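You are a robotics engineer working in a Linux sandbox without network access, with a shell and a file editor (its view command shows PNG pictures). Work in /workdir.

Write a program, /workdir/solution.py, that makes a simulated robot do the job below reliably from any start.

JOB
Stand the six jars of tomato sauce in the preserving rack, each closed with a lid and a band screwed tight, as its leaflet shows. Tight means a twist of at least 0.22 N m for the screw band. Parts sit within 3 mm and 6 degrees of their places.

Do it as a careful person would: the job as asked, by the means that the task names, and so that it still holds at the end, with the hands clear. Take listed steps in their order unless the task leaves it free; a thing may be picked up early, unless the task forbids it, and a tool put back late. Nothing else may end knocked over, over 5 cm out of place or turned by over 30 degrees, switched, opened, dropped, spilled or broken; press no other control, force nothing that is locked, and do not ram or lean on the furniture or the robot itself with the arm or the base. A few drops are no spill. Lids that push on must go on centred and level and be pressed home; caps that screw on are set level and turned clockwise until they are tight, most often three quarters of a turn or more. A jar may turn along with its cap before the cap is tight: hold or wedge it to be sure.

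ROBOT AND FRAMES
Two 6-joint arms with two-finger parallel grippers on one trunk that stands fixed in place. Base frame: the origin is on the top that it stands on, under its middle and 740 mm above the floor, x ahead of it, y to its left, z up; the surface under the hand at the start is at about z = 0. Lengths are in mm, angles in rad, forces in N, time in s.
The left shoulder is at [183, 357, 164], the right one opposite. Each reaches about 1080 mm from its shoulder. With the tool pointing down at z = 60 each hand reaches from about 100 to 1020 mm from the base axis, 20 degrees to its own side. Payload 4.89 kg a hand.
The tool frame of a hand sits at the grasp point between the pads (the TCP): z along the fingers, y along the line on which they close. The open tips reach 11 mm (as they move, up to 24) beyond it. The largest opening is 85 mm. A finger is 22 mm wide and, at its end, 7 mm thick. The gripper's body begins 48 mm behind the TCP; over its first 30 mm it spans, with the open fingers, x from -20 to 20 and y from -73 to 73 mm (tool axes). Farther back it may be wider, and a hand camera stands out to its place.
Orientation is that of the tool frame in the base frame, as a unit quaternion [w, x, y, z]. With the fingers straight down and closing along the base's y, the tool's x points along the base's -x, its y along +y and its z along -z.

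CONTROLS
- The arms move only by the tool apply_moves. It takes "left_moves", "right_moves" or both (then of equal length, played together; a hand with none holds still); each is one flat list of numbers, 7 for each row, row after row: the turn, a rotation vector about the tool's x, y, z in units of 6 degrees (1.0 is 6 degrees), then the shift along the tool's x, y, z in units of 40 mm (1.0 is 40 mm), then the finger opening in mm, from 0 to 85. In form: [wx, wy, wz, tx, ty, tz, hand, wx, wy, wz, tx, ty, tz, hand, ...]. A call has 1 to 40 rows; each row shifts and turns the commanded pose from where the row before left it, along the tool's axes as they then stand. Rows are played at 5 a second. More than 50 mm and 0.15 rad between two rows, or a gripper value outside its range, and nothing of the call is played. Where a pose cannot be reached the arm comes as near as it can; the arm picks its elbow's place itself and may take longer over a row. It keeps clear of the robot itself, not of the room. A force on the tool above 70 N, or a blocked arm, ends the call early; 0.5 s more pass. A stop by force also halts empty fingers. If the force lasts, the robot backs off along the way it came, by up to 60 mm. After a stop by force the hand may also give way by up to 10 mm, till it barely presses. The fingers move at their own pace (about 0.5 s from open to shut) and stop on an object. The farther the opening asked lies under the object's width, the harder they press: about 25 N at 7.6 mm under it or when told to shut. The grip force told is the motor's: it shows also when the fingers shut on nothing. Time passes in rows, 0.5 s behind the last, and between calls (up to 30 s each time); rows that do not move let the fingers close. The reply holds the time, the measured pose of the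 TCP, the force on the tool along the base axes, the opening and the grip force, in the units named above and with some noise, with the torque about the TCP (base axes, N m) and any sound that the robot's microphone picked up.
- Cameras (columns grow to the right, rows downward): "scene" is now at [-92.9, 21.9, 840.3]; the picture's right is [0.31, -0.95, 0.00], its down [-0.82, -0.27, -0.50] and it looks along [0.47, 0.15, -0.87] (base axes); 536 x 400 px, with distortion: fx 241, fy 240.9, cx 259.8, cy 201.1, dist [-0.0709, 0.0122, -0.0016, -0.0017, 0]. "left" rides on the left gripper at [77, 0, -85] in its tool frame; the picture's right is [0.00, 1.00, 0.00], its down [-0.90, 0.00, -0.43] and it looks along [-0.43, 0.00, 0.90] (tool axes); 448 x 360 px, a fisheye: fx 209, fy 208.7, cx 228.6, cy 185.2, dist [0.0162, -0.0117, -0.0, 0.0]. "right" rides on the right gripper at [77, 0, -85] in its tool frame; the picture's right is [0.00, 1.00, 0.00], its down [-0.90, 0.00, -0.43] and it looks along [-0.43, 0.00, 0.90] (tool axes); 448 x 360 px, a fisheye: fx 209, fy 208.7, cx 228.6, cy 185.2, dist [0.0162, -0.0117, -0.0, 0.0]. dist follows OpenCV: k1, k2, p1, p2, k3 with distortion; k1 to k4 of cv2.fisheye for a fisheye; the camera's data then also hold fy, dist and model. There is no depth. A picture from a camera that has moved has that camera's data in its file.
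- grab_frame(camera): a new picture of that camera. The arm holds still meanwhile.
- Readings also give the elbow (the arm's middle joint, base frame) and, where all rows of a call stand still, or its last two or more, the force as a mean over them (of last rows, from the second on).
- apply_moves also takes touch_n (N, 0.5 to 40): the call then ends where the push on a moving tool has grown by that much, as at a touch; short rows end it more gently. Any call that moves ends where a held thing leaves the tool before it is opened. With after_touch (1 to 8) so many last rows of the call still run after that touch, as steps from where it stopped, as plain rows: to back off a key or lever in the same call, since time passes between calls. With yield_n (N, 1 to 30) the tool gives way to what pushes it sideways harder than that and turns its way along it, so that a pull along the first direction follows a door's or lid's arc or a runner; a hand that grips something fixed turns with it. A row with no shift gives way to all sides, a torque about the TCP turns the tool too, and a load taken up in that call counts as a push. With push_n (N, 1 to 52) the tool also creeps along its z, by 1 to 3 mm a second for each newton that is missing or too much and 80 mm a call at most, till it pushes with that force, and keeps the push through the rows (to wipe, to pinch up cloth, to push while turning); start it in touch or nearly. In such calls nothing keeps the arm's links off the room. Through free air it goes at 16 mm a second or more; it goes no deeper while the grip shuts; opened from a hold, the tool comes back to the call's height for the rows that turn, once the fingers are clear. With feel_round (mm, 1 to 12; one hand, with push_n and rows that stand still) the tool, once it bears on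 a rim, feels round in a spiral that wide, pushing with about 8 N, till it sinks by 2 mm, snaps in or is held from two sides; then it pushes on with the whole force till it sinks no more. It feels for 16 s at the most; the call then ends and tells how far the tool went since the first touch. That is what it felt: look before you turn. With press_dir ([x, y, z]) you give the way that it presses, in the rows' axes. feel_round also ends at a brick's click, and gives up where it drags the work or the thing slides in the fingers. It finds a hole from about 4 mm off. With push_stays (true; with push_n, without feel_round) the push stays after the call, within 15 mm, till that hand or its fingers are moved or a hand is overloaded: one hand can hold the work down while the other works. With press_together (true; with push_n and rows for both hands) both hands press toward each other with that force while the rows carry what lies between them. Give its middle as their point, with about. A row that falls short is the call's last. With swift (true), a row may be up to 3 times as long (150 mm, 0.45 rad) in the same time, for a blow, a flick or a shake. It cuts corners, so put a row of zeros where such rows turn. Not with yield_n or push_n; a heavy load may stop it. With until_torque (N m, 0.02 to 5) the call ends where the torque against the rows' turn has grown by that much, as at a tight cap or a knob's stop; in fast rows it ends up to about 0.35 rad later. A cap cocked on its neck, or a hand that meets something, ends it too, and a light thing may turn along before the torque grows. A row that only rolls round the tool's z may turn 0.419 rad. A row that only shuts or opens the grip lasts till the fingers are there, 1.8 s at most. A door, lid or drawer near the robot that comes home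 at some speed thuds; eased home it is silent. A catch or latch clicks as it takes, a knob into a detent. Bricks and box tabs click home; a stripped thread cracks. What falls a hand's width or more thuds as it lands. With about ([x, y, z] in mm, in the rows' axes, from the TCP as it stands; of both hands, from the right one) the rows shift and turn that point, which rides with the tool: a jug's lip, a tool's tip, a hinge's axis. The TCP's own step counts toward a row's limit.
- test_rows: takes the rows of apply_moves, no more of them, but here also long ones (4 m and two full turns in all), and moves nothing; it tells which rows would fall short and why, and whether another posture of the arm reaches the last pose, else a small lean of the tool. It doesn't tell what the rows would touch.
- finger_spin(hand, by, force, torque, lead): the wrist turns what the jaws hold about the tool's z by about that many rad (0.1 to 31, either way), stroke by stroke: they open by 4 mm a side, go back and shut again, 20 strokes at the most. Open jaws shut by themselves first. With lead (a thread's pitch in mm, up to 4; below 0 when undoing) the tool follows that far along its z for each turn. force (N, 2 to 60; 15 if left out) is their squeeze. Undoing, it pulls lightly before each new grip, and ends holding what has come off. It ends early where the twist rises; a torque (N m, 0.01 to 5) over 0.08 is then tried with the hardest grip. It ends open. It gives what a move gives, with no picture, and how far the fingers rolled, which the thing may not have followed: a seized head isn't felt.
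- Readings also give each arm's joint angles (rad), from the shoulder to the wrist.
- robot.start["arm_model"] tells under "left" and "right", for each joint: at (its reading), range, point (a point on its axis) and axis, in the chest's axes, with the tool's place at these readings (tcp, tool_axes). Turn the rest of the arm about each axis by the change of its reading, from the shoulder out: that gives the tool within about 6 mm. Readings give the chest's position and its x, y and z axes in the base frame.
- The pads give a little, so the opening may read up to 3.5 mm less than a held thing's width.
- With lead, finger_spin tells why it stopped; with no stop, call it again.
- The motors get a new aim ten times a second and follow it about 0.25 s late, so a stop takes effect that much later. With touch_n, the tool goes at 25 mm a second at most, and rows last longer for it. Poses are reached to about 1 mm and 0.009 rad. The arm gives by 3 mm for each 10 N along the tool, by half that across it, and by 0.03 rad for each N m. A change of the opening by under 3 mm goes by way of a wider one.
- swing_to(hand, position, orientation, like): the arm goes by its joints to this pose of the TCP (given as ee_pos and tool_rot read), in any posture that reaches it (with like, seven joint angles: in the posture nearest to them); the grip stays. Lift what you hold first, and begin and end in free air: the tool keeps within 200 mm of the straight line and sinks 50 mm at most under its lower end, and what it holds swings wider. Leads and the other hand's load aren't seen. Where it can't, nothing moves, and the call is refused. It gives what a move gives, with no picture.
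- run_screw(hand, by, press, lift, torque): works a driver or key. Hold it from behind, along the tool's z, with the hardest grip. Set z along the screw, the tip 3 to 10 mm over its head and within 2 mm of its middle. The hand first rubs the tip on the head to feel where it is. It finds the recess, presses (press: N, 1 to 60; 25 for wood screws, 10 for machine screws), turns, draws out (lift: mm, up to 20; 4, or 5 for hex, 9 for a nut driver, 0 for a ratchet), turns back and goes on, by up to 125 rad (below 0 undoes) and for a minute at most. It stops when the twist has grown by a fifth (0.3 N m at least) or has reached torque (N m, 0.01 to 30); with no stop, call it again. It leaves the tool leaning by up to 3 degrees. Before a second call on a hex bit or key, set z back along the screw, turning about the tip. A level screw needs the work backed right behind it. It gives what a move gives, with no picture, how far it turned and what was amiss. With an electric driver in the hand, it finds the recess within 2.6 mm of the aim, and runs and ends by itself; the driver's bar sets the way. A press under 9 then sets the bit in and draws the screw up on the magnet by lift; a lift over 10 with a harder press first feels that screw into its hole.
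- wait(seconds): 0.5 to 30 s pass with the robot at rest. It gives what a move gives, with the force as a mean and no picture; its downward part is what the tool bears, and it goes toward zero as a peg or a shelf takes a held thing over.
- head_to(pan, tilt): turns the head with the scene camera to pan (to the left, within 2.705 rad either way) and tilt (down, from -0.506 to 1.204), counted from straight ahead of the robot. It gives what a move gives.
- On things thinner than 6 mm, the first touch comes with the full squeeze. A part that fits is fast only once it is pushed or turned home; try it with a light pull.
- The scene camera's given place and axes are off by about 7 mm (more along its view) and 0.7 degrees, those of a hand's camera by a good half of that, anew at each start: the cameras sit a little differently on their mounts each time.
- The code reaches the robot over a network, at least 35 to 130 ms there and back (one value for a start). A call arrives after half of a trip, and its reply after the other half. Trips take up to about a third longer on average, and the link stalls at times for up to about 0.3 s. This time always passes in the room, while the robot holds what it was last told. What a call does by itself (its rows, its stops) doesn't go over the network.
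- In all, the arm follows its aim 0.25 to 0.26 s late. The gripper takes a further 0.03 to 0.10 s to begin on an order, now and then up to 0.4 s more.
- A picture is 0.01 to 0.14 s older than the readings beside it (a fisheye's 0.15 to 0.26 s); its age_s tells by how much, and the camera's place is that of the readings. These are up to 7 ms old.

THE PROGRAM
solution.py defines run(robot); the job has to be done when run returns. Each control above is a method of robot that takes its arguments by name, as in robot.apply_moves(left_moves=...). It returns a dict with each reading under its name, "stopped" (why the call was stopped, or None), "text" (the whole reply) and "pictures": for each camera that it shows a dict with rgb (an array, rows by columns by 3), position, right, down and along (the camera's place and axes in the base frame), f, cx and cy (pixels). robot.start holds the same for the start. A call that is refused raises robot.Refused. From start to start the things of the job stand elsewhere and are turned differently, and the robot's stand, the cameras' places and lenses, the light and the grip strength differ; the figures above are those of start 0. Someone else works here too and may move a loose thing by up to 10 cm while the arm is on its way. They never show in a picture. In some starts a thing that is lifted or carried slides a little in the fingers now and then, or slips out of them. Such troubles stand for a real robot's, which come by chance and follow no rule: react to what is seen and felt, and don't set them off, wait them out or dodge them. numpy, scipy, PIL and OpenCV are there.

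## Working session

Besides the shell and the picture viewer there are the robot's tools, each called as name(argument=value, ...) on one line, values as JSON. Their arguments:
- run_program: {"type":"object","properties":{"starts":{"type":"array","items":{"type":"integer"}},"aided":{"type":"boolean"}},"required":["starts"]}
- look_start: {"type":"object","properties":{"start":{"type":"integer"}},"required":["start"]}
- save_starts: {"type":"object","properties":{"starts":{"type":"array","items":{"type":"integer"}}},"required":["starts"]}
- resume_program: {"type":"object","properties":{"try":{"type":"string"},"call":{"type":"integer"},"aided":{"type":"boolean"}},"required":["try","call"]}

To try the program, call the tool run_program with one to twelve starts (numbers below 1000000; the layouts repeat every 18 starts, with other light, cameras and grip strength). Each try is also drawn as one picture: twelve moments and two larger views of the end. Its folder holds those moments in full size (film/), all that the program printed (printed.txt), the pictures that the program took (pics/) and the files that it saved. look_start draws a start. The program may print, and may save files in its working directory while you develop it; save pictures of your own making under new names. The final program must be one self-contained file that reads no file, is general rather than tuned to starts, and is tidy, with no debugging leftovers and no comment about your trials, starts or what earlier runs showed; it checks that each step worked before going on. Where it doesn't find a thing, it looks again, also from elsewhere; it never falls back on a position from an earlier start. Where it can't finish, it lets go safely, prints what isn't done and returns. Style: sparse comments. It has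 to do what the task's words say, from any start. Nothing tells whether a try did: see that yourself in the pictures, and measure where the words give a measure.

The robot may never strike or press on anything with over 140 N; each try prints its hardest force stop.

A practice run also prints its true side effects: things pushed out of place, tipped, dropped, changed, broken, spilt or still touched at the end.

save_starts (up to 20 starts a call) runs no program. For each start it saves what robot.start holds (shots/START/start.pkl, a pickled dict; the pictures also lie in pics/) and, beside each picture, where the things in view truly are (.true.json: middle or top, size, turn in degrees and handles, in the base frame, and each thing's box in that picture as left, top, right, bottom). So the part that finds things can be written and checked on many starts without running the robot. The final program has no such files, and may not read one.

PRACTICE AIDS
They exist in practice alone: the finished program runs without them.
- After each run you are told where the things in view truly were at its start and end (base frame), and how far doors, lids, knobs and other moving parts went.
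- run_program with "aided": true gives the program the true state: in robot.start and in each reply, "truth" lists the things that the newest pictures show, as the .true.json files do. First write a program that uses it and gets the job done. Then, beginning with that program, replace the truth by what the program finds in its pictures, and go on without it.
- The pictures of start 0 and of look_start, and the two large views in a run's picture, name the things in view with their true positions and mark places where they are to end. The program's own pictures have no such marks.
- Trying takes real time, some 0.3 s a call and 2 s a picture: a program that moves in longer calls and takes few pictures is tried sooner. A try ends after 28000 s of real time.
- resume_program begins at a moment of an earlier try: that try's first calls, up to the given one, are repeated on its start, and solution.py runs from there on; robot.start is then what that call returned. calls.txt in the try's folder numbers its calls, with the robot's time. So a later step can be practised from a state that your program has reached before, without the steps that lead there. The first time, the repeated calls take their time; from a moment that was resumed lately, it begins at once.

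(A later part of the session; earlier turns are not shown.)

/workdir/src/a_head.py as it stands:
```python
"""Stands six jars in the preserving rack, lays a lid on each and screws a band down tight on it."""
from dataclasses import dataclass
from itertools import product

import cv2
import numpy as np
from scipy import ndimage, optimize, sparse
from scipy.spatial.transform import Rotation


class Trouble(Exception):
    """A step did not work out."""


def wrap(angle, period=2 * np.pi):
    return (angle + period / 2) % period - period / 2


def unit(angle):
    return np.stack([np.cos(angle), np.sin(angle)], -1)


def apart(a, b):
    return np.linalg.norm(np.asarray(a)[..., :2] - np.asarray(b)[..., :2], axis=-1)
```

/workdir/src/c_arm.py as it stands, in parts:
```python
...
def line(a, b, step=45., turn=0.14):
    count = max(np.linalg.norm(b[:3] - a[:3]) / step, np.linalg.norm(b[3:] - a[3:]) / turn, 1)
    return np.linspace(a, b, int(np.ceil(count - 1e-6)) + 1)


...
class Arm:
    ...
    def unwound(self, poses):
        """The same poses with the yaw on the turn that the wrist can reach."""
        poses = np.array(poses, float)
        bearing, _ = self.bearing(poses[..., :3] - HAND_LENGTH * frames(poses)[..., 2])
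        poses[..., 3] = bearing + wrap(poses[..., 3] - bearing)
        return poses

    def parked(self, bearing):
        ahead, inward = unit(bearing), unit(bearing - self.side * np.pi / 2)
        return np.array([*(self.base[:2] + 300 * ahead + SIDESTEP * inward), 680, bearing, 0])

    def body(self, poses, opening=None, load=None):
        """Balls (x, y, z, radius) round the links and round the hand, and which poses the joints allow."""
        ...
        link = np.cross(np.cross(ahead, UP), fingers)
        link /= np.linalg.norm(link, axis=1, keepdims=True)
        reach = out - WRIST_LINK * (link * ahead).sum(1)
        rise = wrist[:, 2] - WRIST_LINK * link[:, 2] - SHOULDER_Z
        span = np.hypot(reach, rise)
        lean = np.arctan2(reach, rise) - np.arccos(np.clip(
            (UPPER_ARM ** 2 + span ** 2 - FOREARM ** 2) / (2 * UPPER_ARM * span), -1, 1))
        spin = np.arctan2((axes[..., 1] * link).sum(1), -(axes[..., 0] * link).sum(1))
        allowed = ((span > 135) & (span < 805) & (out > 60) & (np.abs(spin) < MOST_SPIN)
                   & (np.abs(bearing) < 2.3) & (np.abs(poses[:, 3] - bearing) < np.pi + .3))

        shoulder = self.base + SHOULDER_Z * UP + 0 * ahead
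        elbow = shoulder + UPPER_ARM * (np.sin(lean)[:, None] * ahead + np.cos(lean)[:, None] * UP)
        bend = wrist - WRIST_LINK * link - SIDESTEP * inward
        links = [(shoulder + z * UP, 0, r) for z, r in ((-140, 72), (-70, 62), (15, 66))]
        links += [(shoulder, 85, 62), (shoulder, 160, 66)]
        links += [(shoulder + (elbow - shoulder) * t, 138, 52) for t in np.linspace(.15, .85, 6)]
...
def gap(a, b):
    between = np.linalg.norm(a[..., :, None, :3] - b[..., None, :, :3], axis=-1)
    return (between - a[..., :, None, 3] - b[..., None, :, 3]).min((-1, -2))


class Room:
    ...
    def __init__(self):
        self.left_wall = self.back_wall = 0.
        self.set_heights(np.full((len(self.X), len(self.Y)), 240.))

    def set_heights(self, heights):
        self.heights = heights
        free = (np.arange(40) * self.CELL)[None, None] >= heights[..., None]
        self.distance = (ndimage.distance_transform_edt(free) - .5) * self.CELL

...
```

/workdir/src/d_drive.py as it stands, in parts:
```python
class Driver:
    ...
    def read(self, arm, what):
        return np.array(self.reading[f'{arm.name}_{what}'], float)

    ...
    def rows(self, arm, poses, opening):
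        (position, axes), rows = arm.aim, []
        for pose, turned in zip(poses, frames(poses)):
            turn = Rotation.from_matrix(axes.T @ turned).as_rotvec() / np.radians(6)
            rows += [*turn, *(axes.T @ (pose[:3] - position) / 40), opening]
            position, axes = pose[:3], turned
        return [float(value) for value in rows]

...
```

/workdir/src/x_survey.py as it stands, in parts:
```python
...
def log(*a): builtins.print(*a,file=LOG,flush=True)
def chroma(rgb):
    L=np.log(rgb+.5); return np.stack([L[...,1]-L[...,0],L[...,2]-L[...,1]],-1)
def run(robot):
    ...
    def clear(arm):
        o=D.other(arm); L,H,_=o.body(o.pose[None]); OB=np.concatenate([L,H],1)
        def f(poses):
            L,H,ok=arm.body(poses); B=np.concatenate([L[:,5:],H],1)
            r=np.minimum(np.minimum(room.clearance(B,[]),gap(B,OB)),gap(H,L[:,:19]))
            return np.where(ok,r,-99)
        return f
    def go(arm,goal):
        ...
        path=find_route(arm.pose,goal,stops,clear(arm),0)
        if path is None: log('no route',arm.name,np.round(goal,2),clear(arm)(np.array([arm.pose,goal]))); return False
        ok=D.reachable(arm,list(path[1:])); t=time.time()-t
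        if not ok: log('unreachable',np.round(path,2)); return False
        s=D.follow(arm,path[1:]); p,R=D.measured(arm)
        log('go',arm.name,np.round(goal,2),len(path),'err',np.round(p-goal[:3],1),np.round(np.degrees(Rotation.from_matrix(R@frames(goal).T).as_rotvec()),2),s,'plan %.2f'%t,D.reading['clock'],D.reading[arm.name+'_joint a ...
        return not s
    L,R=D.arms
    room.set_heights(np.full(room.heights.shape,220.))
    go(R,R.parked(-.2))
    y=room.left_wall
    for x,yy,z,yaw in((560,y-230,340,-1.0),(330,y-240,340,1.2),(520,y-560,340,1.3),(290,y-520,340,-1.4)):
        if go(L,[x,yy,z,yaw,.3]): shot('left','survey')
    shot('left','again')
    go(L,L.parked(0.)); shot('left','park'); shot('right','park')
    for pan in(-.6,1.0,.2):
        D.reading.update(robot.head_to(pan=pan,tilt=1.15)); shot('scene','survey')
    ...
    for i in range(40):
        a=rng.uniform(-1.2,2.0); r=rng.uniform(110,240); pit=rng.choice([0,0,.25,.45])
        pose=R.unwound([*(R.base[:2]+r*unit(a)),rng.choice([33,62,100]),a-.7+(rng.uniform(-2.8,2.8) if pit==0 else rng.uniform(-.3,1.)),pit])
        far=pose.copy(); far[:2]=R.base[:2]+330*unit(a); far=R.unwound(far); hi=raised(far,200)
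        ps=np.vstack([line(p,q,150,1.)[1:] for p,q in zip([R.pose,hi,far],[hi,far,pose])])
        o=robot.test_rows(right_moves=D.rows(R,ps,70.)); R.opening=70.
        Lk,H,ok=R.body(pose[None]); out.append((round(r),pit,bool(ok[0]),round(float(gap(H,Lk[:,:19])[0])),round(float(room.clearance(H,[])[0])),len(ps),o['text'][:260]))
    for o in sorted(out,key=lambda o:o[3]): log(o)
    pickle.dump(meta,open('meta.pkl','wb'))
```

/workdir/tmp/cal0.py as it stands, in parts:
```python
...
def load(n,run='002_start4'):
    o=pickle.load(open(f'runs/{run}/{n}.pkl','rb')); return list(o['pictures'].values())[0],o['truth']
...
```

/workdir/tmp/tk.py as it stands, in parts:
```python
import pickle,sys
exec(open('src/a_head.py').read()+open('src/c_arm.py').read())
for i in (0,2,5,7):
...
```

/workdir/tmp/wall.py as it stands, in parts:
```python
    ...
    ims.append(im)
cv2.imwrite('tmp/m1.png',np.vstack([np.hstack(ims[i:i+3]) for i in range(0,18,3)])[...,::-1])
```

```bash
cd /workdir; cut -c1-330 runs/010_start2/log.txt | head -30; cut -c1-200 runs/010_start5/log.txt | head -10
```

```text
walls 560.0 810.0
no route right [ 3.8064e+02 -3.4827e+02  6.8000e+02 -2.0000e-01  0.0000e+00] [-46.4142343  -39.25800577]
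no route left [ 5.6e+02  3.3e+02  3.4e+02 -1.0e+00  3.0e-01] [-45.66540144 -39.73630063]
no route left [3.3e+02 3.2e+02 3.4e+02 1.2e+00 3.0e-01] [-45.66540144 -48.35869184]
no route left [5.2e+02 0.0e+00 3.4e+02 1.3e+00 3.0e-01] [-45.66540144 -40.59944566]
no route left [ 2.9e+02  4.0e+01  3.4e+02 -1.4e+00  3.0e-01] [-45.66540144 -39.25405464]
no route left [360. 286. 680.   0.   0.] [-45.66540144 -39.25800577]
no route right [ 5.4e+02 -2.4e+02  3.4e+02  1.0e+00  3.0e-01] [-46.4142343  -40.02206551]
no route right [ 3.0e+02 -1.4e+02  3.4e+02 -9.0e-01  3.0e-01] [-46.4142343  -43.60225483]
no route right [ 3.3e+02 -4.0e+02  3.4e+02  1.3e+00  3.0e-01] [-46.4142343  -48.28131058]
(139, np.float64(0.0), False, -83, 420, 6, "right hand would fall short: row 6 (row 6: the arm would meet the robot's body; short by 77.0 mm and 0.0 rad; no clear posture reaches the last pose from here; it does with the tool turned by [0.297, 0.436, 0.0] rad about the base axes)")
(121, np.float64(0.0), False, -70, 404, 9, "right hand would fall short: row 8, 9 (row 8: the arm would meet the robot's body; short by 22.0 mm and 0.0 rad; no clear posture reaches the last pose from here; it does with the tool turned by [0.401, 0.332, 0.0] rad about the base axes)")
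(128, np.float64(0.0), False, -64, 381, 8, "right hand would fall short: row 8 (row 8: the arm would meet the robot's body; short by 65.0 mm and 0.0 rad; no clear posture reaches the last pose from here; it does with the tool turned by [-0.262, 0.454, 0.0] rad about the base axes)")
(135, np.float64(0.0), False, -64, 323, 6, "right hand would fall short: row 6 (row 6: the arm would meet the robot's body; short by 73.0 mm and 0.0 rad; no clear posture reaches the last pose from here)")
(144, np.float64(0.0), False, -52, 194, 9, "right hand would fall short: row 3, 4, 5, 8, 9 (row 3: the arm would meet the robot's body; short by 114.0 mm and 0.384 rad; no clear posture reaches the last pose from here; it does with the tool turned by [-0.454, -0.244, 0.0] rad about the base axes)")
(156, np.float64(0.0), True, -52, 181, 8, "right hand would fall short: row 8 (row 8: the arm would meet the robot's body; short by 64.0 mm and 0.0 rad; no clear posture reaches the last pose from here; it does with the tool turned by [-0.14, -0.506, 0.0] rad about the base axes)")
(152, np.float64(0.0), True, -45, 251, 6, "right hand would fall short: row 6 (row 6: the arm would meet the robot's body; short by 60.0 mm and 0.0 rad; no clear posture reaches the last pose from here; it does with the tool turned by [-0.401, 0.349, 0.0] rad about the base axes)")
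(116, np.float64(0.45), True, -38, 408, 6, "right hand would fall short: row 6 (row 6: the arm would meet the robot's body; short by 49.0 mm and 0.0 rad; no clear posture reaches the last pose from here)")
(159, np.float64(0.0), True, -29, 231, 7, "right hand would fall short: row 7 (row 7: the arm would meet the robot's body; short by 36.0 mm and 0.0 rad; no clear posture reaches the last pose from here; it does with the tool turned by [-0.262, -0.035, 0.0] rad about the base axes)")
(149, np.float64(0.25), True, -23, 366, 5, "right hand would fall short: row 5 (row 5: the arm would meet the robot's body; short by 46.0 mm and 0.0 rad; no clear posture reaches the last pose from here; it does with the tool turned by [0.017, 0.262, 0.052] rad about the base axes)")
(169, np.float64(0.25), True, -18, 167, 8, "right hand would fall short: row 8 (row 8: the arm would meet the robot's body; short by 38.0 mm and 0.0 rad; no clear posture reaches the last pose from here; it does with the tool turned by [-0.244, 0.105, 0.052] rad about the base axes)")
(170, np.float64(0.0), True, -15, 154, 8, "right hand would fall short: row 8 (row 8: the arm would meet the robot's body; short by 39.0 mm and 0.0 rad; no clear posture reaches the last pose from here; it does with the tool turned by [-0.052, -0.262, 0.0] rad about the base axes)")
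(168, np.float64(0.25), True, -12, 189, 7, "right hand would fall short: row 7 (row 7: the arm would meet the robot's body; short by 31.0 mm and 0.0 rad; no clear posture reaches the last pose from here; it does with the tool turned by [-0.244, 0.07, 0.052] rad about the base axes)")
(155, np.float64(0.45), True, -11, 206, 7, "right hand would fall short: row 7 (row 7: the arm would meet the robot's body; short by 29.0 mm and 0.0 rad; no clear posture reaches the last pose from here; it does with the tool turned by [-0.227, -0.052, 0.122] rad about the base axes)")
(131, np.float64(0.25), True, -11, 329, 6, "right hand would fall short: row 6 (row 6: the arm would meet the robot's body; short by 37.0 mm and 0.0 rad; no clear posture reaches the last pose from here; it does with the tool turned by [-0.454, 0.262, 0.087] rad about the base axes)")
(168, np.float64(0.0), True, -9, 409, 6, "right hand would fall short: row 6 (row 6: the arm would meet the robot's body; short by 46.0 mm and 0.0 rad; no clear posture reaches the last pose from here; it does with the tool turned by [-0.07, 0.244, 0.0] rad about the base axes)")
(161, np.float64(0.25), True, -2, 413, 6, 'every row is in reach')
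(159, np.float64(0.45), True, -1, 132, 8, "right hand would fall short: row 6, 8 (row 6: the arm would meet the robot's body; short by 42.0 mm and 0.0 rad; no clear posture reaches the last pose from here; it does with the tool turned by [-0.122, -0.209, 0.122] rad about the base axes)")
(131, np.float64(0.45), True, 2, 184, 8, "right hand would fall short: row 8 (row 8: the arm would meet the robot's body; short by 3.0 mm and 0.0 rad; no clear posture reaches the last pose from here; it does with the tool turned by [-0.087, -0.209, 0.122] rad about the base axes)")
(186, np.float64(0.0), True, 5, 126, 7, "right hand would fall short: row 5, 6, 7 (row 5: the arm would meet the robot's body; short by 64.0 mm and 0.0 rad; no clear posture reaches the last pose from here; it does with the tool turned by [-0.192, -0.192, 0.0] rad about the base axes)")
walls 1040.0 790.0
no route right [ 3.8064e+02 -3.4827e+02  6.8000e+02 -2.0000e-01  0.0000e+00] [-39.67490435 -39.25800577]
no route left [ 5.6e+02  8.1e+02  3.4e+02 -1.0e+00  3.0e-01] [-44.07238347 -42.08926677]
no route left [3.3e+02 8.0e+02 3.4e+02 1.2e+00 3.0e-01] [-44.07238347 -39.42457257]
no route left [5.2e+02 4.8e+02 3.4e+02 1.3e+00 3.0e-01] [-44.07238347 -39.27474292]
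no route left [ 2.9e+02  5.2e+02  3.4e+02 -1.4e+00  3.0e-01] [-44.07238347 -55.07252979]
no route left [360. 286. 680.   0.   0.] [-44.07238347 -39.25800577]
no route right [5.4e+02 2.4e+02 3.4e+02 1.0e+00 3.0e-01] [-39.67490435 -99.        ]
no route right [ 3.0e+02  3.4e+02  3.4e+02 -9.0e-01  3.0e-01] [-39.67490435 -52.65379743]
no route right [3.3e+02 4.0e+01 3.4e+02 1.3e+00 3.0e-01] [-39.67490435 -41.03646795]
```

```bash
cd /workdir && for s in 2 5; do tail -22 runs/010_start$s/log.txt | sed 's/np.float64//; s/right hand would fall short//; s/no clear posture.*//; s/the arm would meet the robot.s body/BODY/' | cut -c1-130; done
```

```text
(131, (0.45), True, 2, 184, 8, ": row 8 (row 8: BODY; short by 3.0 mm and 0.0 rad; 
(186, (0.0), True, 5, 126, 7, ": row 5, 6, 7 (row 5: BODY; short by 64.0 mm and 0.0 rad; 
(183, (0.0), True, 9, 419, 5, ": row 5 (row 5: BODY; short by 32.0 mm and 0.0 rad; 
(127, (0.45), True, 11, 149, 8, ": row 8 (row 8: BODY; short by 6.0 mm and 0.0 rad; 
(199, (0.0), True, 19, 137, 7, ": row 7 (row 7: BODY; short by 12.0 mm and 0.0 rad; 
(177, (0.45), True, 26, 457, 6, 'every row is in reach')
(163, (0.45), True, 28, 404, 6, 'every row is in reach')
(195, (0.0), False, 34, 375, 6, ": row 6 (row 6: BODY; short by 49.0 mm and 0.0 rad; 
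(187, (0.45), True, 41, 362, 5, 'every row is in reach')
(175, (0.45), True, 44, 392, 6, 'every row is in reach')
(222, (0.0), True, 48, 321, 5, ": row 5 (row 5: BODY; short by 22.0 mm and 0.0 rad; 
(182, (0.45), True, 51, 445, 5, 'every row is in reach')
(224, (0.0), True, 52, 465, 4, 'every row is in reach')
(193, (0.45), True, 54, 400, 4, 'every row is in reach')
(209, (0.25), True, 54, 397, 4, 'every row is in reach')
(209, (0.25), True, 56, 417, 4, 'every row is in reach')
(218, (0.45), True, 59, 114, 7, 'every row is in reach')
(230, (0.0), True, 70, 88, 7, 'every row is in reach')
(237, (0.0), True, 72, 382, 5, 'every row is in reach')
(217, (0.45), True, 78, 351, 5, 'every row is in reach')
(236, (0.0), True, 81, 98, 7, ": row 7 (row 7: BODY; short by 7.0 mm and 0.0 rad; 
(237, (0.45), True, 110, 27, 7, ": row 5, 6, 7 (row 5: BODY; short by 51.0 mm and 0.0 rad; another posture of the arm reaches the 
(131, (0.45), True, 2, 184, 6, ": row 6 (row 6: BODY; short by 3.0 mm and 0.0 rad; 
(186, (0.0), True, 5, 126, 6, ": row 4, 5, 6 (row 4: BODY; short by 62.0 mm and 0.0 rad; 
(183, (0.0), True, 9, 419, 8, ": row 8 (row 8: BODY; short by 31.0 mm and 0.0 rad; 
(127, (0.45), True, 11, 149, 7, ": row 7 (row 7: BODY; short by 6.0 mm and 0.0 rad; 
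(199, (0.0), True, 19, 137, 6, ": row 6 (row 6: BODY; short by 13.0 mm and 0.0 rad; 
(177, (0.45), True, 26, 457, 9, 'every row is in reach')
(163, (0.45), True, 28, 404, 10, 'every row is in reach')
(195, (0.0), False, 34, 375, 7, ": row 7 (row 7: BODY; short by 51.0 mm and 0.0 rad; 
(187, (0.45), True, 41, 362, 6, 'every row is in reach')
(175, (0.45), True, 44, 392, 10, 'every row is in reach')
(222, (0.0), True, 48, 321, 6, ": row 6 (row 6: BODY; short by 22.0 mm and 0.0 rad; 
(182, (0.45), True, 51, 445, 8, 'every row is in reach')
(224, (0.0), True, 52, 465, 8, 'every row is in reach')
(193, (0.45), True, 54, 400, 7, 'every row is in reach')
(209, (0.25), True, 54, 397, 7, 'every row is in reach')
(209, (0.25), True, 56, 417, 7, 'every row is in reach')
(218, (0.45), True, 59, 114, 5, 'every row is in reach')
(230, (0.0), True, 70, 88, 6, 'every row is in reach')
(237, (0.0), True, 72, 382, 6, 'every row is in reach')
(217, (0.45), True, 78, 351, 6, 'every row is in reach')
(236, (0.0), True, 81, 98, 5, ": row 5 (row 5: BODY; short by 9.0 mm and 0.0 rad; 
(237, (0.45), True, 110, 27, 6, ": row 4, 5, 6 (row 4: BODY; short by 55.0 mm and 0.0 rad; another posture of the arm reaches the 
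```

```bash
cd /workdir && python3 - <<'E'
import re
s=open('src/c_arm.py').read()
s=s.replace("span > 135","span > 160")
s=s.replace("self.set_heights(np.full((len(self.X), len(self.Y)), 240.))","self.set_heights(np.zeros((len(self.X), len(self.Y))))")
open('src/c_arm.py','w').write(s)
s=open('src/x_survey.py').read()
s=s.replace("room.set_heights(np.full(room.heights.shape,220.))","room.set_heights(np.where(G[...,0]>420,240.,80.))")
a=s.index("    # probe"); b=s.index("    pickle.dump(meta")
s=s[:a]+'''    room.set_heights(np.zeros(room.heights.shape)); out=[]
    if PROBE:
        rng=np.random.default_rng(int(abs(robot.start['left_ee_pos'][1]*10)))
        go(R,[380,-150,260,.3,0]); f=clear(R); R.opening=70.
        while len(out)<PROBE:
            c=[R.base[:2],[0,0],[0,0],L.base[:2]][len(out)%4]; a=rng.uniform(-1.7,1.9); r=rng.uniform(100,300)
            pose=R.unwound([*(c+r*unit(a)),rng.choice([33,62,100,140]),rng.uniform(-3.14,3.14),rng.choice([0,0,0,.25,.45,.65,-.3])])
            far=pose.copy(); far[:2]+=130*unit(a); far=R.unwound(far)
            if not(-15<f(pose[None])[0]<90) or f(line(R.pose,far)).min()<60 or abs(far[3]-pose[3])>1: continue
            ps=np.vstack([line(R.pose,far,300,1.5)[1:],pose])
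            o=robot.test_rows(right_moves=D.rows(R,ps,70.))
            out.append((pose,far,L.pose,len(ps),o['text']))
        pickle.dump(out,open('probe.pkl','wb'))
'''+s[b:]
s=s.replace("def chroma","PROBE=250\ndef chroma")
open('src/x_survey.py','w').write(s)
E
cat src/a_head.py src/b_view.py src/c_arm.py src/d_drive.py src/x_survey.py > solution.py; python3 -c "import solution"
```

```text
(no output)
```

run_program(starts=[2,5,0], aided=true)

```text
start 2: the program ran to its end; ended at 76 s after 286 calls; force stops 0; side effects: none; picture: runs/011_start2/film.png
truly, at the start (base frame, mm): preserving rack middle [310.0, -51.0, 52.0], turned 12.0 degrees; sauce jar middle [272.0, 111.0, 35.0], turned -92.0 degrees; jar lid middle [475.0, -142.0, 8.0], turned 25.0 degrees; sauce jar middle [433.0, 140.0, 35.0], turned 2.0 degrees; jar lid middle [64.0, -153.0, 8.0], turned 156.0 degrees; sauce jar middle [522.0, 325.0, 35.0], turned -176.0 degrees; jar lid middle [346.0, -256.0, 8.0], turned 79.0 degrees; sauce jar middle [317.0, 202.0, 35.0], turned 1.0 degrees; jar lid middle [291.0, -423.0, 8.0], turned -107.0 degrees; sauce jar middle [126.0, 152.0, 35.0], turned -26.0 degrees; jar lid middle [231.0, -220.0, 8.0], turned 51.0 degrees; sauce jar middle [495.0, -57.0, 35.0], turned 2.0 degrees; jar lid middle [475.0, -278.0, 8.0], turned -145.0 degrees; screw band middle [223.0, 302.0, 11.0], turned -57.0 degrees; screw band middle [432.0, 383.0, 11.0], turned 9.0 degrees; screw band middle [465.0, 226.0, 11.0], turned 30.0 degrees
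truly, at the end (base frame, mm): preserving rack middle [310.0, -51.0, 52.0], turned 12.0 degrees; sauce jar middle [272.0, 111.0, 35.0], turned -92.0 degrees; jar lid middle [475.0, -142.0, 8.0], turned 25.0 degrees; sauce jar middle [433.0, 140.0, 35.0], turned 2.0 degrees; jar lid middle [64.0, -153.0, 8.0], turned 156.0 degrees; sauce jar middle [522.0, 325.0, 35.0], turned -176.0 degrees; jar lid middle [346.0, -256.0, 8.0], turned 79.0 degrees; sauce jar middle [317.0, 202.0, 35.0], turned 1.0 degrees; jar lid middle [291.0, -423.0, 8.0], turned -107.0 degrees; sauce jar middle [126.0, 152.0, 35.0], turned -26.0 degrees; jar lid middle [231.0, -220.0, 8.0], turned 51.0 degrees; sauce jar middle [495.0, -57.0, 35.0], turned 2.0 degrees; jar lid middle [475.0, -278.0, 8.0], turned -145.0 degrees; screw band middle [223.0, 302.0, 11.0], turned -57.0 degrees; screw band middle [432.0, 383.0, 11.0], turned 9.0 degrees; screw band middle [465.0, 226.0, 11.0], turned 30.0 degrees

start 5: the program ran to its end; ended at 65 s after 283 calls; force stops 0; side effects: none; picture: runs/011_start5/film.png
truly, at the start (base frame, mm): preserving rack middle [376.0, 443.0, 52.0], turned -86.0 degrees; sauce jar middle [188.0, 532.0, 35.0], turned -80.0 degrees; jar lid middle [78.0, 253.0, 8.0], turned 29.0 degrees; sauce jar middle [298.0, 625.0, 35.0], turned -125.0 degrees; jar lid middle [317.0, 295.0, 8.0], turned -97.0 degrees; sauce jar middle [545.0, 742.0, 35.0], turned 115.0 degrees; jar lid middle [433.0, 215.0, 8.0], turned -7.0 degrees; sauce jar middle [130.0, 710.0, 35.0], turned -162.0 degrees; jar lid middle [261.0, 220.0, 8.0], turned -106.0 degrees; sauce jar middle [259.0, 789.0, 35.0], turned -164.0 degrees; jar lid middle [269.0,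 107.0, 8.0], turned 137.0 degrees; sauce jar middle [394.0, 599.0, 35.0], turned -168.0 degrees; jar lid middle [112.0, 85.0, 8.0], turned -2.0 degrees; screw band middle [264.0, 892.0, 11.0], turned 57.0 degrees; screw band middle [390.0, 921.0, 11.0], turned 104.0 degrees; screw band middle [475.0, 829.0, 11.0], turned -161.0 degrees
truly, at the end (base frame, mm): preserving rack middle [376.0, 443.0, 52.0], turned -86.0 degrees; sauce jar middle [188.0, 532.0, 35.0], turned -80.0 degrees; jar lid middle [78.0, 253.0, 8.0], turned 29.0 degrees; sauce jar middle [298.0, 625.0, 35.0], turned -125.0 degrees; jar lid middle [317.0, 295.0, 8.0], turned -97.0 degrees; sauce jar middle [545.0, 742.0, 35.0], turned 115.0 degrees; jar lid middle [433.0, 215.0, 8.0], turned -7.0 degrees; sauce jar middle [130.0, 710.0, 35.0], turned -162.0 degrees; jar lid middle [261.0, 220.0, 8.0], turned -106.0 degrees; sauce jar middle [259.0, 789.0, 35.0], turned -164.0 degrees; jar lid middle [269.0, 107.0, 8.0], turned 137.0 degrees; sauce jar middle [394.0, 599.0, 35.0], turned -168.0 degrees; jar lid middle [112.0, 85.0, 8.0], turned -2.0 degrees; screw band middle [264.0, 892.0, 11.0], turned 57.0 degrees; screw band middle [390.0, 921.0, 11.0], turned 104.0 degrees; screw band middle [475.0, 829.0, 11.0], turned -161.0 degrees

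start 0: the program ran to its end; ended at 60 s after 286 calls; force stops 0; side effects: none; picture: runs/011_start0/film.png
truly, at the start (base frame, mm): preserving rack middle [381.0, 253.0, 52.0], turned -84.0 degrees; sauce jar middle [426.0, 538.0, 35.0], turned -74.0 degrees; jar lid middle [413.0, 0.0, 8.0], turned -2.0 degrees; sauce jar middle [213.0, 394.0, 35.0], turned 19.0 degrees; jar lid middle [194.0, 232.0, 8.0], turned -125.0 degrees; sauce jar middle [570.0, 617.0, 35.0], turned -170.0 degrees; jar lid middle [369.0, 100.0, 8.0], turned -85.0 degrees; sauce jar middle [318.0, 581.0, 35.0], turned 2.0 degrees; jar lid middle [257.0, -100.0, 8.0], turned 98.0 degrees; sauce jar middle [107.0, 550.0, 35.0], turned 172.0 degrees; jar lid middle [522.0, -55.0, 8.0], turned 15.0 degrees; sauce jar middle [619.0, 513.0, 35.0], turned 8.0 degrees; jar lid middle [393.0, -161.0, 8.0], turned -91.0 degrees; screw band middle [357.0, 709.0, 11.0], turned 159.0 degrees; screw band middle [446.0, 696.0, 11.0], turned 32.0 degrees; screw band middle [466.0, 447.0, 11.0], turned 110.0 degrees
truly, at the end (base frame, mm): preserving rack middle [381.0, 253.0, 52.0], turned -84.0 degrees; sauce jar middle [426.0, 538.0, 35.0], turned -74.0 degrees; jar lid middle [413.0, 0.0, 8.0], turned -2.0 degrees; sauce jar middle [213.0, 394.0, 35.0], turned 19.0 degrees; jar lid middle [194.0, 232.0, 8.0], turned -125.0 degrees; sauce jar middle [570.0, 617.0, 35.0], turned -170.0 degrees; jar lid middle [369.0, 100.0, 8.0], turned -85.0 degrees; sauce jar middle [318.0, 581.0, 35.0], turned 2.0 degrees; jar lid middle [257.0, -100.0, 8.0], turned 98.0 degrees; sauce jar middle [107.0, 550.0, 35.0], turned 172.0 degrees; jar lid middle [522.0, -55.0, 8.0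], turned 15.0 degrees; sauce jar middle [619.0, 513.0, 35.0], turned 8.0 degrees; jar lid middle [393.0, -161.0, 8.0], turned -91.0 degrees; screw band middle [357.0, 709.0, 11.0], turned 159.0 degrees; screw band middle [446.0, 696.0, 11.0], turned 32.0 degrees; screw band middle [466.0, 447.0, 11.0], turned 110.0 degrees
```

```bash
cd /workdir; ls -la --time-style=full-iso runs/011*/log.txt; cut -c1-220 runs/011_start2/log.txt | head -30; cut -c1-200 runs/011_start5/log.txt | head -14
```

```text
-rw-r--r-- 1 agent agent 1666 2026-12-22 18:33:35.131726701 +0000 runs/011_start0/log.txt
-rw-r--r-- 1 agent agent 1667 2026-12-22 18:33:42.869481767 +0000 runs/011_start2/log.txt
-rw-r--r-- 1 agent agent 1575 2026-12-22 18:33:30.312718068 +0000 runs/011_start5/log.txt
walls 560.0 810.0
go right [ 3.8064e+02 -3.4827e+02  6.8000e+02 -2.0000e-01  0.0000e+00] 2 err [-0.6  0.5 -0.6] [-0.25 -0.21 -0.13] None plan 0.65 3.4 [-0.197, -0.023, 0.0, 0.583, 0.564, 1.574, 0.005]
go left [ 5.6e+02  3.3e+02  3.4e+02 -1.0e+00  3.0e-01] 2 err [ 0.   1.1 -0.9] [-0.32  0.3  -0.07] None plan 0.53 6.3 [0.026, 0.126, 0.0, 1.438, 1.388, 1.812, -0.956]
go left [3.3e+02 3.2e+02 3.4e+02 1.2e+00 3.0e-01] 2 err [-0.2  0.4  0.7] [ 0.01 -0.31  0.12] None plan 0.42 10.8 [-0.358, -0.546, 0.0, 1.951, 1.21, 1.346, 0.822]
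go left [5.2e+02 0.0e+00 3.4e+02 1.3e+00 3.0e-01] 2 err [ 0.7 -0.5  0.9] [ 0.22  0.15 -0.13] None plan 0.41 13.9 [0.405, 0.211, 0.0, 1.388, 1.635, 1.274, 1.709]
go left [ 2.9e+02  4.0e+01  3.4e+02 -1.4e+00  3.0e-01] 2 err [0.6 0.8 0.7] [ 0.19  0.1  -0.01] None plan 0.39 19.2 [0.81, 0.014, 0.0, 1.536, 1.293, 1.737, -0.567]
go left [360. 286. 680.   0.   0.] 2 err [-0.7 -0.3  0.4] [ 0.11  0.   -0.11] None plan 0.34 22.9 [0.002, -0.016, 0.0, 0.569, 0.553, 1.573, 0.0]
go right [ 5.4e+02 -2.4e+02  3.4e+02  1.0e+00  3.0e-01] 2 err [0.3 0.4 1.1] [-0.08  0.06 -0.02] None plan 0.39 31.8 [0.199, 0.159, 0.0, 1.388, 1.333, 1.785, -0.778]
go right [ 3.0e+02 -1.4e+02  3.4e+02 -9.0e-01  3.0e-01] 2 err [ 0.2 -0.2  0.1] [ 0.18 -0.15 -0.04] None plan 0.36 35.9 [0.284, -0.374, 0.0, 1.887, 1.401, 1.29, 1.169]
go right [ 3.3e+02 -4.0e+02  3.4e+02  1.3e+00  3.0e-01] 2 err [-0.3 -0.5  0.9] [ 0.28  0.05 -0.21] None plan 0.36 40.4 [-0.168, -0.539, 0.0, 1.99, 1.415, 1.864, -1.459]
go right [ 3.8e+02 -1.5e+02  2.6e+02  3.0e-01  0.0e+00] 2 err [-0.5  0.3  0.4] [ 0.06  0.36 -0.05] None plan 0.39 43.3 [0.375, -0.206, 0.0, 1.976, 1.765, 1.569, 0.077]
walls 1040.0 790.0
go right [ 3.8064e+02 -3.4827e+02  6.8000e+02 -2.0000e-01  0.0000e+00] 2 err [ 0.2 -1.   1.8] [ 0.34 -0.03  0.21] None plan 0.66 3.7 [-0.206, -0.01, 0.0, 0.559, 0.546, 1.566, -0.01]
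go left [ 5.6e+02  8.1e+02  3.4e+02 -1.0e+00  3.0e-01] 2 err [-0.9  0.  -1.2] [-0.09  0.41  0.18] None plan 0.33 6.4 [-0.763, 0.302, 0.0, 1.281, 1.635, 1.868, -1.77]
go left [3.3e+02 8.0e+02 3.4e+02 1.2e+00 3.0e-01] 2 err [-0.9  1.5  0.4] [-0.12 -0.1   0.25] None plan 0.31 10.8 [-1.241, 0.075, 0.0, 1.463, 1.237, 1.581, -0.037]
go left [5.2e+02 4.8e+02 3.4e+02 1.3e+00 3.0e-01] 2 err [1.2 0.2 1.1] [ 0.19 -0.01 -0.19] None plan 0.33 13.8 [-0.534, -0.026, 0.0, 1.585, 1.34, 1.367, 0.74]
go left [ 2.9e+02  5.2e+02  3.4e+02 -1.4e+00  3.0e-01] 2 err [0.9 0.2 0.1] [-0.05  0.13  0.16] None plan 0.37 19.0 [-0.7, -0.716, 0.0, 2.103, 1.539, 1.831, -2.117]
go left [360. 286. 680.   0.   0.] 2 err [ 0.5 -0.9  0.1] [ 0.11 -0.23 -0.11] None plan 0.41 22.5 [0.005, -0.017, 0.0, 0.574, 0.56, 1.573, 0.003]
no route right [5.4e+02 2.4e+02 3.4e+02 1.0e+00 3.0e-01] [ 91.6824639 -99.       ]
go right [ 3.0e+02  3.4e+02  3.4e+02 -9.0e-01  3.0e-01] 3 err [-0.1  0.6 -0.1] [-0.06  0.05  0.31] None plan 0.63 33.9 [1.011, 0.665, 0.0, 0.745, 1.51, 1.29, 1.92]
go right [3.3e+02 4.0e+01 3.4e+02 1.3e+00 3.0e-01] 2 err [-0.1  0.9  0.5] [ 0.15  0.24 -0.14] None plan 0.84 38.3 [0.845, 0.239, 0.0, 1.276, 1.243, 1.695, -0.436]
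go right [ 3.8e+02 -1.5e+02  2.6e+02  3.0e-01  0.0e+00] 2 err [ 1.1 -0.2  0. ] [ 0.02 -0.11  0.17] None plan 0.48 41.1 [0.374, -0.206, 0.0, 1.977, 1.773, 1.571, 0.07]
```

```bash
cd /workdir && cat > tmp/probe.py <<'E'
import pickle,sys,re,glob
exec(open('src/a_head.py').read()+open('src/c_arm.py').read())
R=Arm('right',[60,-420]); L=Arm('left',[60,420]); R.opening=70.
rows=[]
for f in glob.glob('runs/011*/probe.pkl'):
    for i,(pose,far,lp,n,t) in enumerate(pickle.load(open(f,'rb'))):
        m=re.search(r'row ([\d, ]+) \(row \d+: (.*?);.*?short by ([\d.]+) mm',t)
        if m and int(m.group(1).split(',')[0])!=n: print('early',i%4,np.round(far,2),t[:120]); continue
        rows.append((i%4,pose,float(m.group(3)) if m else 0.,m.group(2) if m else ''))
print(set(r[3] for r in rows))
Lk,Lh,_=L.body(L.parked(0.)[None])
pickle.dump(rows,open('tmp/probe.pkl','wb'))
import matplotlib; matplotlib.use('Agg'); import matplotlib.pyplot as plt
fig,ax=plt.subplots(2,3,figsize=(16,9))
for k,pose,short,why in rows:
    l,H,ok=R.body(pose[None]); cam=H[:,5:7]; rest=np.delete(H,[5,6],1)
    pole=np.array([[[0,0,z,30] for z in range(0,600,20)]],float)
    O={0:l[:,:11],1:pole,2:pole,3:Lk}[k]; c=[0,1,1,2][k]
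    ax[0,c].plot(gap(rest,O),gap(cam,O),'rx' if short else 'g.')
    if k in(1,2): ax[1,0].plot(pose[0],pose[1],'rx' if short else 'g.')
    if k in(1,2): ax[1,1].plot(min(gap(H,O),999),gap(l[:,5:],O),'rx' if short else 'g.')
    if k in(3,): ax[1,2].plot(min(gap(H,O),999),gap(l[:,5:],O),'rx' if short else 'g.')
for a in ax.ravel(): a.grid()
plt.savefig('tmp/m1.png',dpi=80)
E
python3 tmp/probe.py | tail -20
```

```text
{'', 'the arm would meet the other arm', "the arm would meet the robot's body"}Traceback (most recent call last):
  File "/workdir/tmp/probe.py", line 13, in <module>
    import matplotlib; matplotlib.use('Agg'); import matplotlib.pyplot as plt
    ^^^^^^^^^^^^^^^^^
ModuleNotFoundError: No module named 'matplotlib'
```

```bash
cd /workdir && cat > tmp/plot.py <<'E'
import numpy as np,cv2
def scatter(sets,W=520,H=440,title='',lim=None,r=2):
    P=np.vstack([np.reshape(p,(-1,2)) for p,_ in sets]); lo,hi=(P.min(0),P.max(0)) if lim is None else map(np.array,lim)
    im=np.full((H,W,3),255,np.uint8); f=lambda p:(np.array([35,H-25])+(p-lo)/(hi-lo+1e-9)*[W-50,-(H-45)]).astype(int)
    for ax in(0,1):
        st=10**np.floor(np.log10((hi-lo)[ax]/4)); st*=[1,2,5,10][np.searchsorted([1.5,3.5,7.5],(hi-lo)[ax]/8/st)]
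        for v in np.arange(np.ceil(lo[ax]/st)*st,hi[ax],st):
            a=np.array(lo,float);b=np.array(hi,float);a[ax]=b[ax]=v; cv2.line(im,tuple(map(int,f(a))),tuple(map(int,f(b))),(220,220,220))
            cv2.putText(im,'%g'%round(v,4),tuple(map(int,f(a)+([-10,16] if ax==0 else [-33,4]))),0,.38,(0,0,0))
    for p,c in sets:
        for q in f(np.reshape(p,(-1,2))): cv2.circle(im,(int(q[0]),int(q[1])),r,c[::-1],-1)
    cv2.putText(im,title,(40,14),0,.5,(0,0,0)); return im
E
python3 - <<'E'
s=open('/workdir/tmp/probe.py').read()
s=s[:s.index('import matplotlib')]+'''
sys.path.insert(0,'tmp'); from plot import *
D=[[[],[]] for _ in range(6)]
for k,pose,short,why in rows:
    l,H,ok=R.body(pose[None]); cam=H[:,5:7]; rest=np.delete(H,[5,6],1)
    pole=np.array([[[0,0,z,30] for z in range(0,600,20)]],float)
    O={0:l[:,:11],1:pole,2:pole,3:Lk}[k]; c=[0,1,1,2][k]; b=int(short>0)
    D[c][b].append((gap(rest,O)[0],gap(cam,O)[0]))
    if k in(1,2): D[3][b].append(pose[:2]); D[4][b].append((gap(H,O)[0],gap(l[:,5:],O)[0]))
    if k==3: D[5][b].append((gap(H,O)[0],gap(l[:,5:],O)[0]))
ims=[scatter([(d[0],(0,160,0)),(d[1],(255,0,0))],title=t) for d,t in zip(D,['own: rest/cam','pole: rest/cam','other: rest/cam','pole xy','pole hand/links','other hand/links'])]
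cv2.imwrite('tmp/m1.png',np.vstack([np.hstack(ims[:3]),np.hstack(ims[3:])]))
'''
open('/workdir/tmp/probe.py','w').write(s)
E
python3 tmp/probe.py | tail
```

```text
{'', 'the arm would meet the other arm', "the arm would meet the robot's body"}
```

View /workdir/tmp/m1.png

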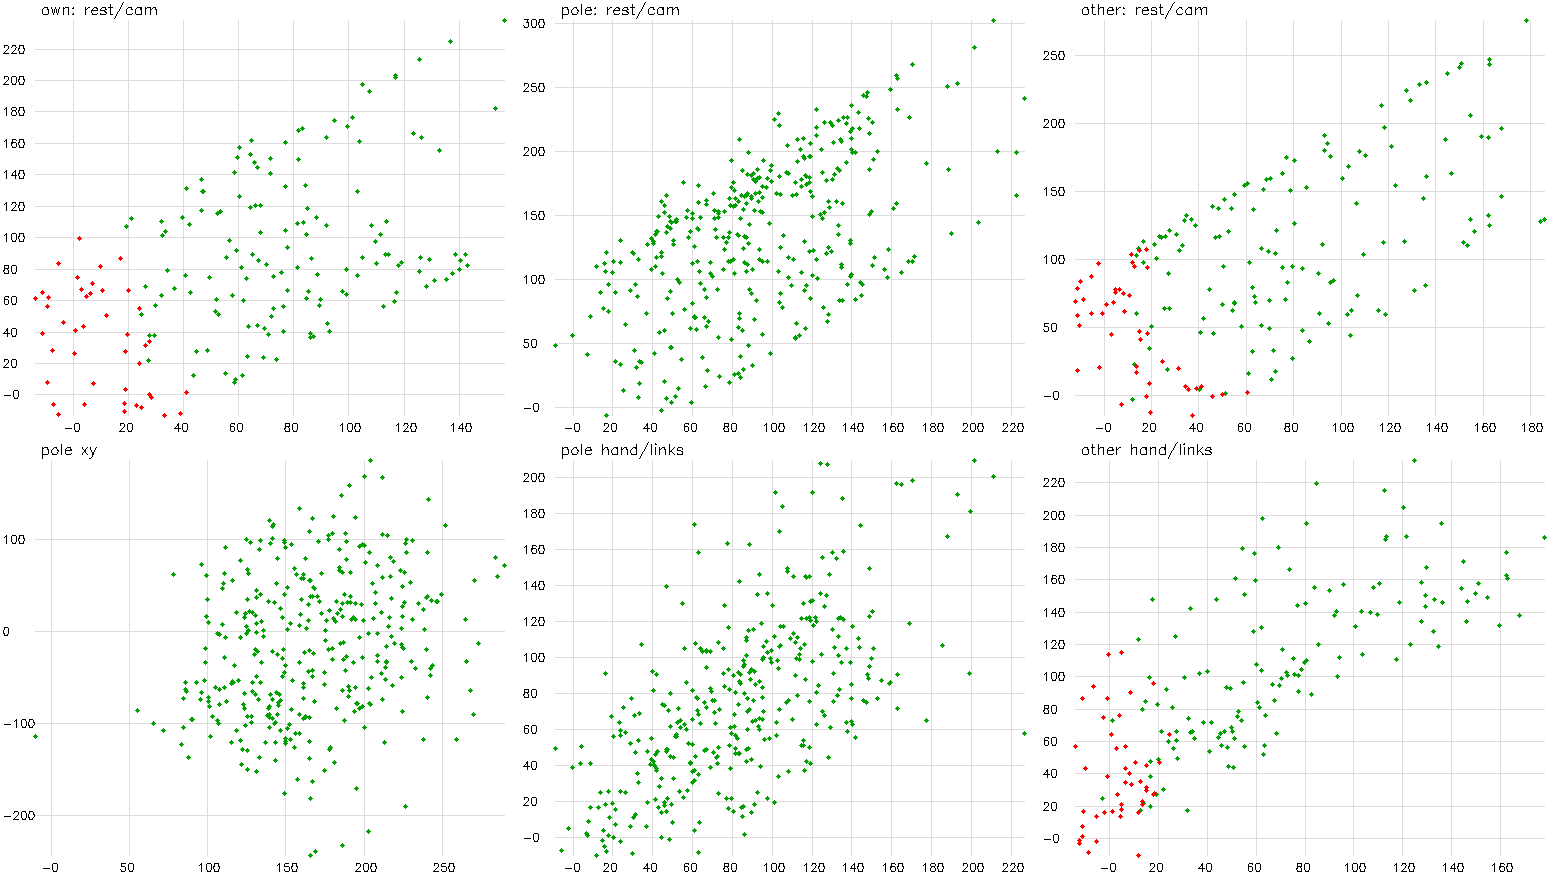

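```bash
cd /workdir && cat > tmp/meta.py <<'E'
import pickle,cv2,numpy as np,sys
def load(run):
    M=pickle.load(open(f'runs/{run}/meta.pkl','rb'))
    for m in M:
        if 'shot' in m: m['shot']['rgb']=cv2.imdecode(np.frombuffer(m['shot'].pop('png'),np.uint8),1)
    return M
def montage(ims,cols=4,path='tmp/m1.png',size=None):
    if size: ims=[cv2.resize(i,size,interpolation=cv2.INTER_CUBIC) if i.shape[1::-1]!=size else i for i in ims]
    ims=list(ims)+[0*ims[0]]*(-len(ims)%cols)
    cv2.imwrite(path,np.vstack([np.hstack(ims[i:i+cols]) for i in range(0,len(ims),cols)])[...,::-1])
def label(im,t): return cv2.putText(np.ascontiguousarray(im).copy(),str(t),(4,14),0,.5,(255,255,0),1)
if __name__=='__main__':
    M=load(sys.argv[1]); sel=eval(sys.argv[2]) if len(sys.argv)>2 else range(len(M))
    montage([label(M[i]['shot']['rgb'],f"{i} {M[i]['cam']} {M[i]['tag']}") for i in sel],size=(448,360))
E
python3 tmp/meta.py 011_start0 "[0,1,2,3,5,6,7,8,9,10,11,12]"
```

```text
(no output)
```

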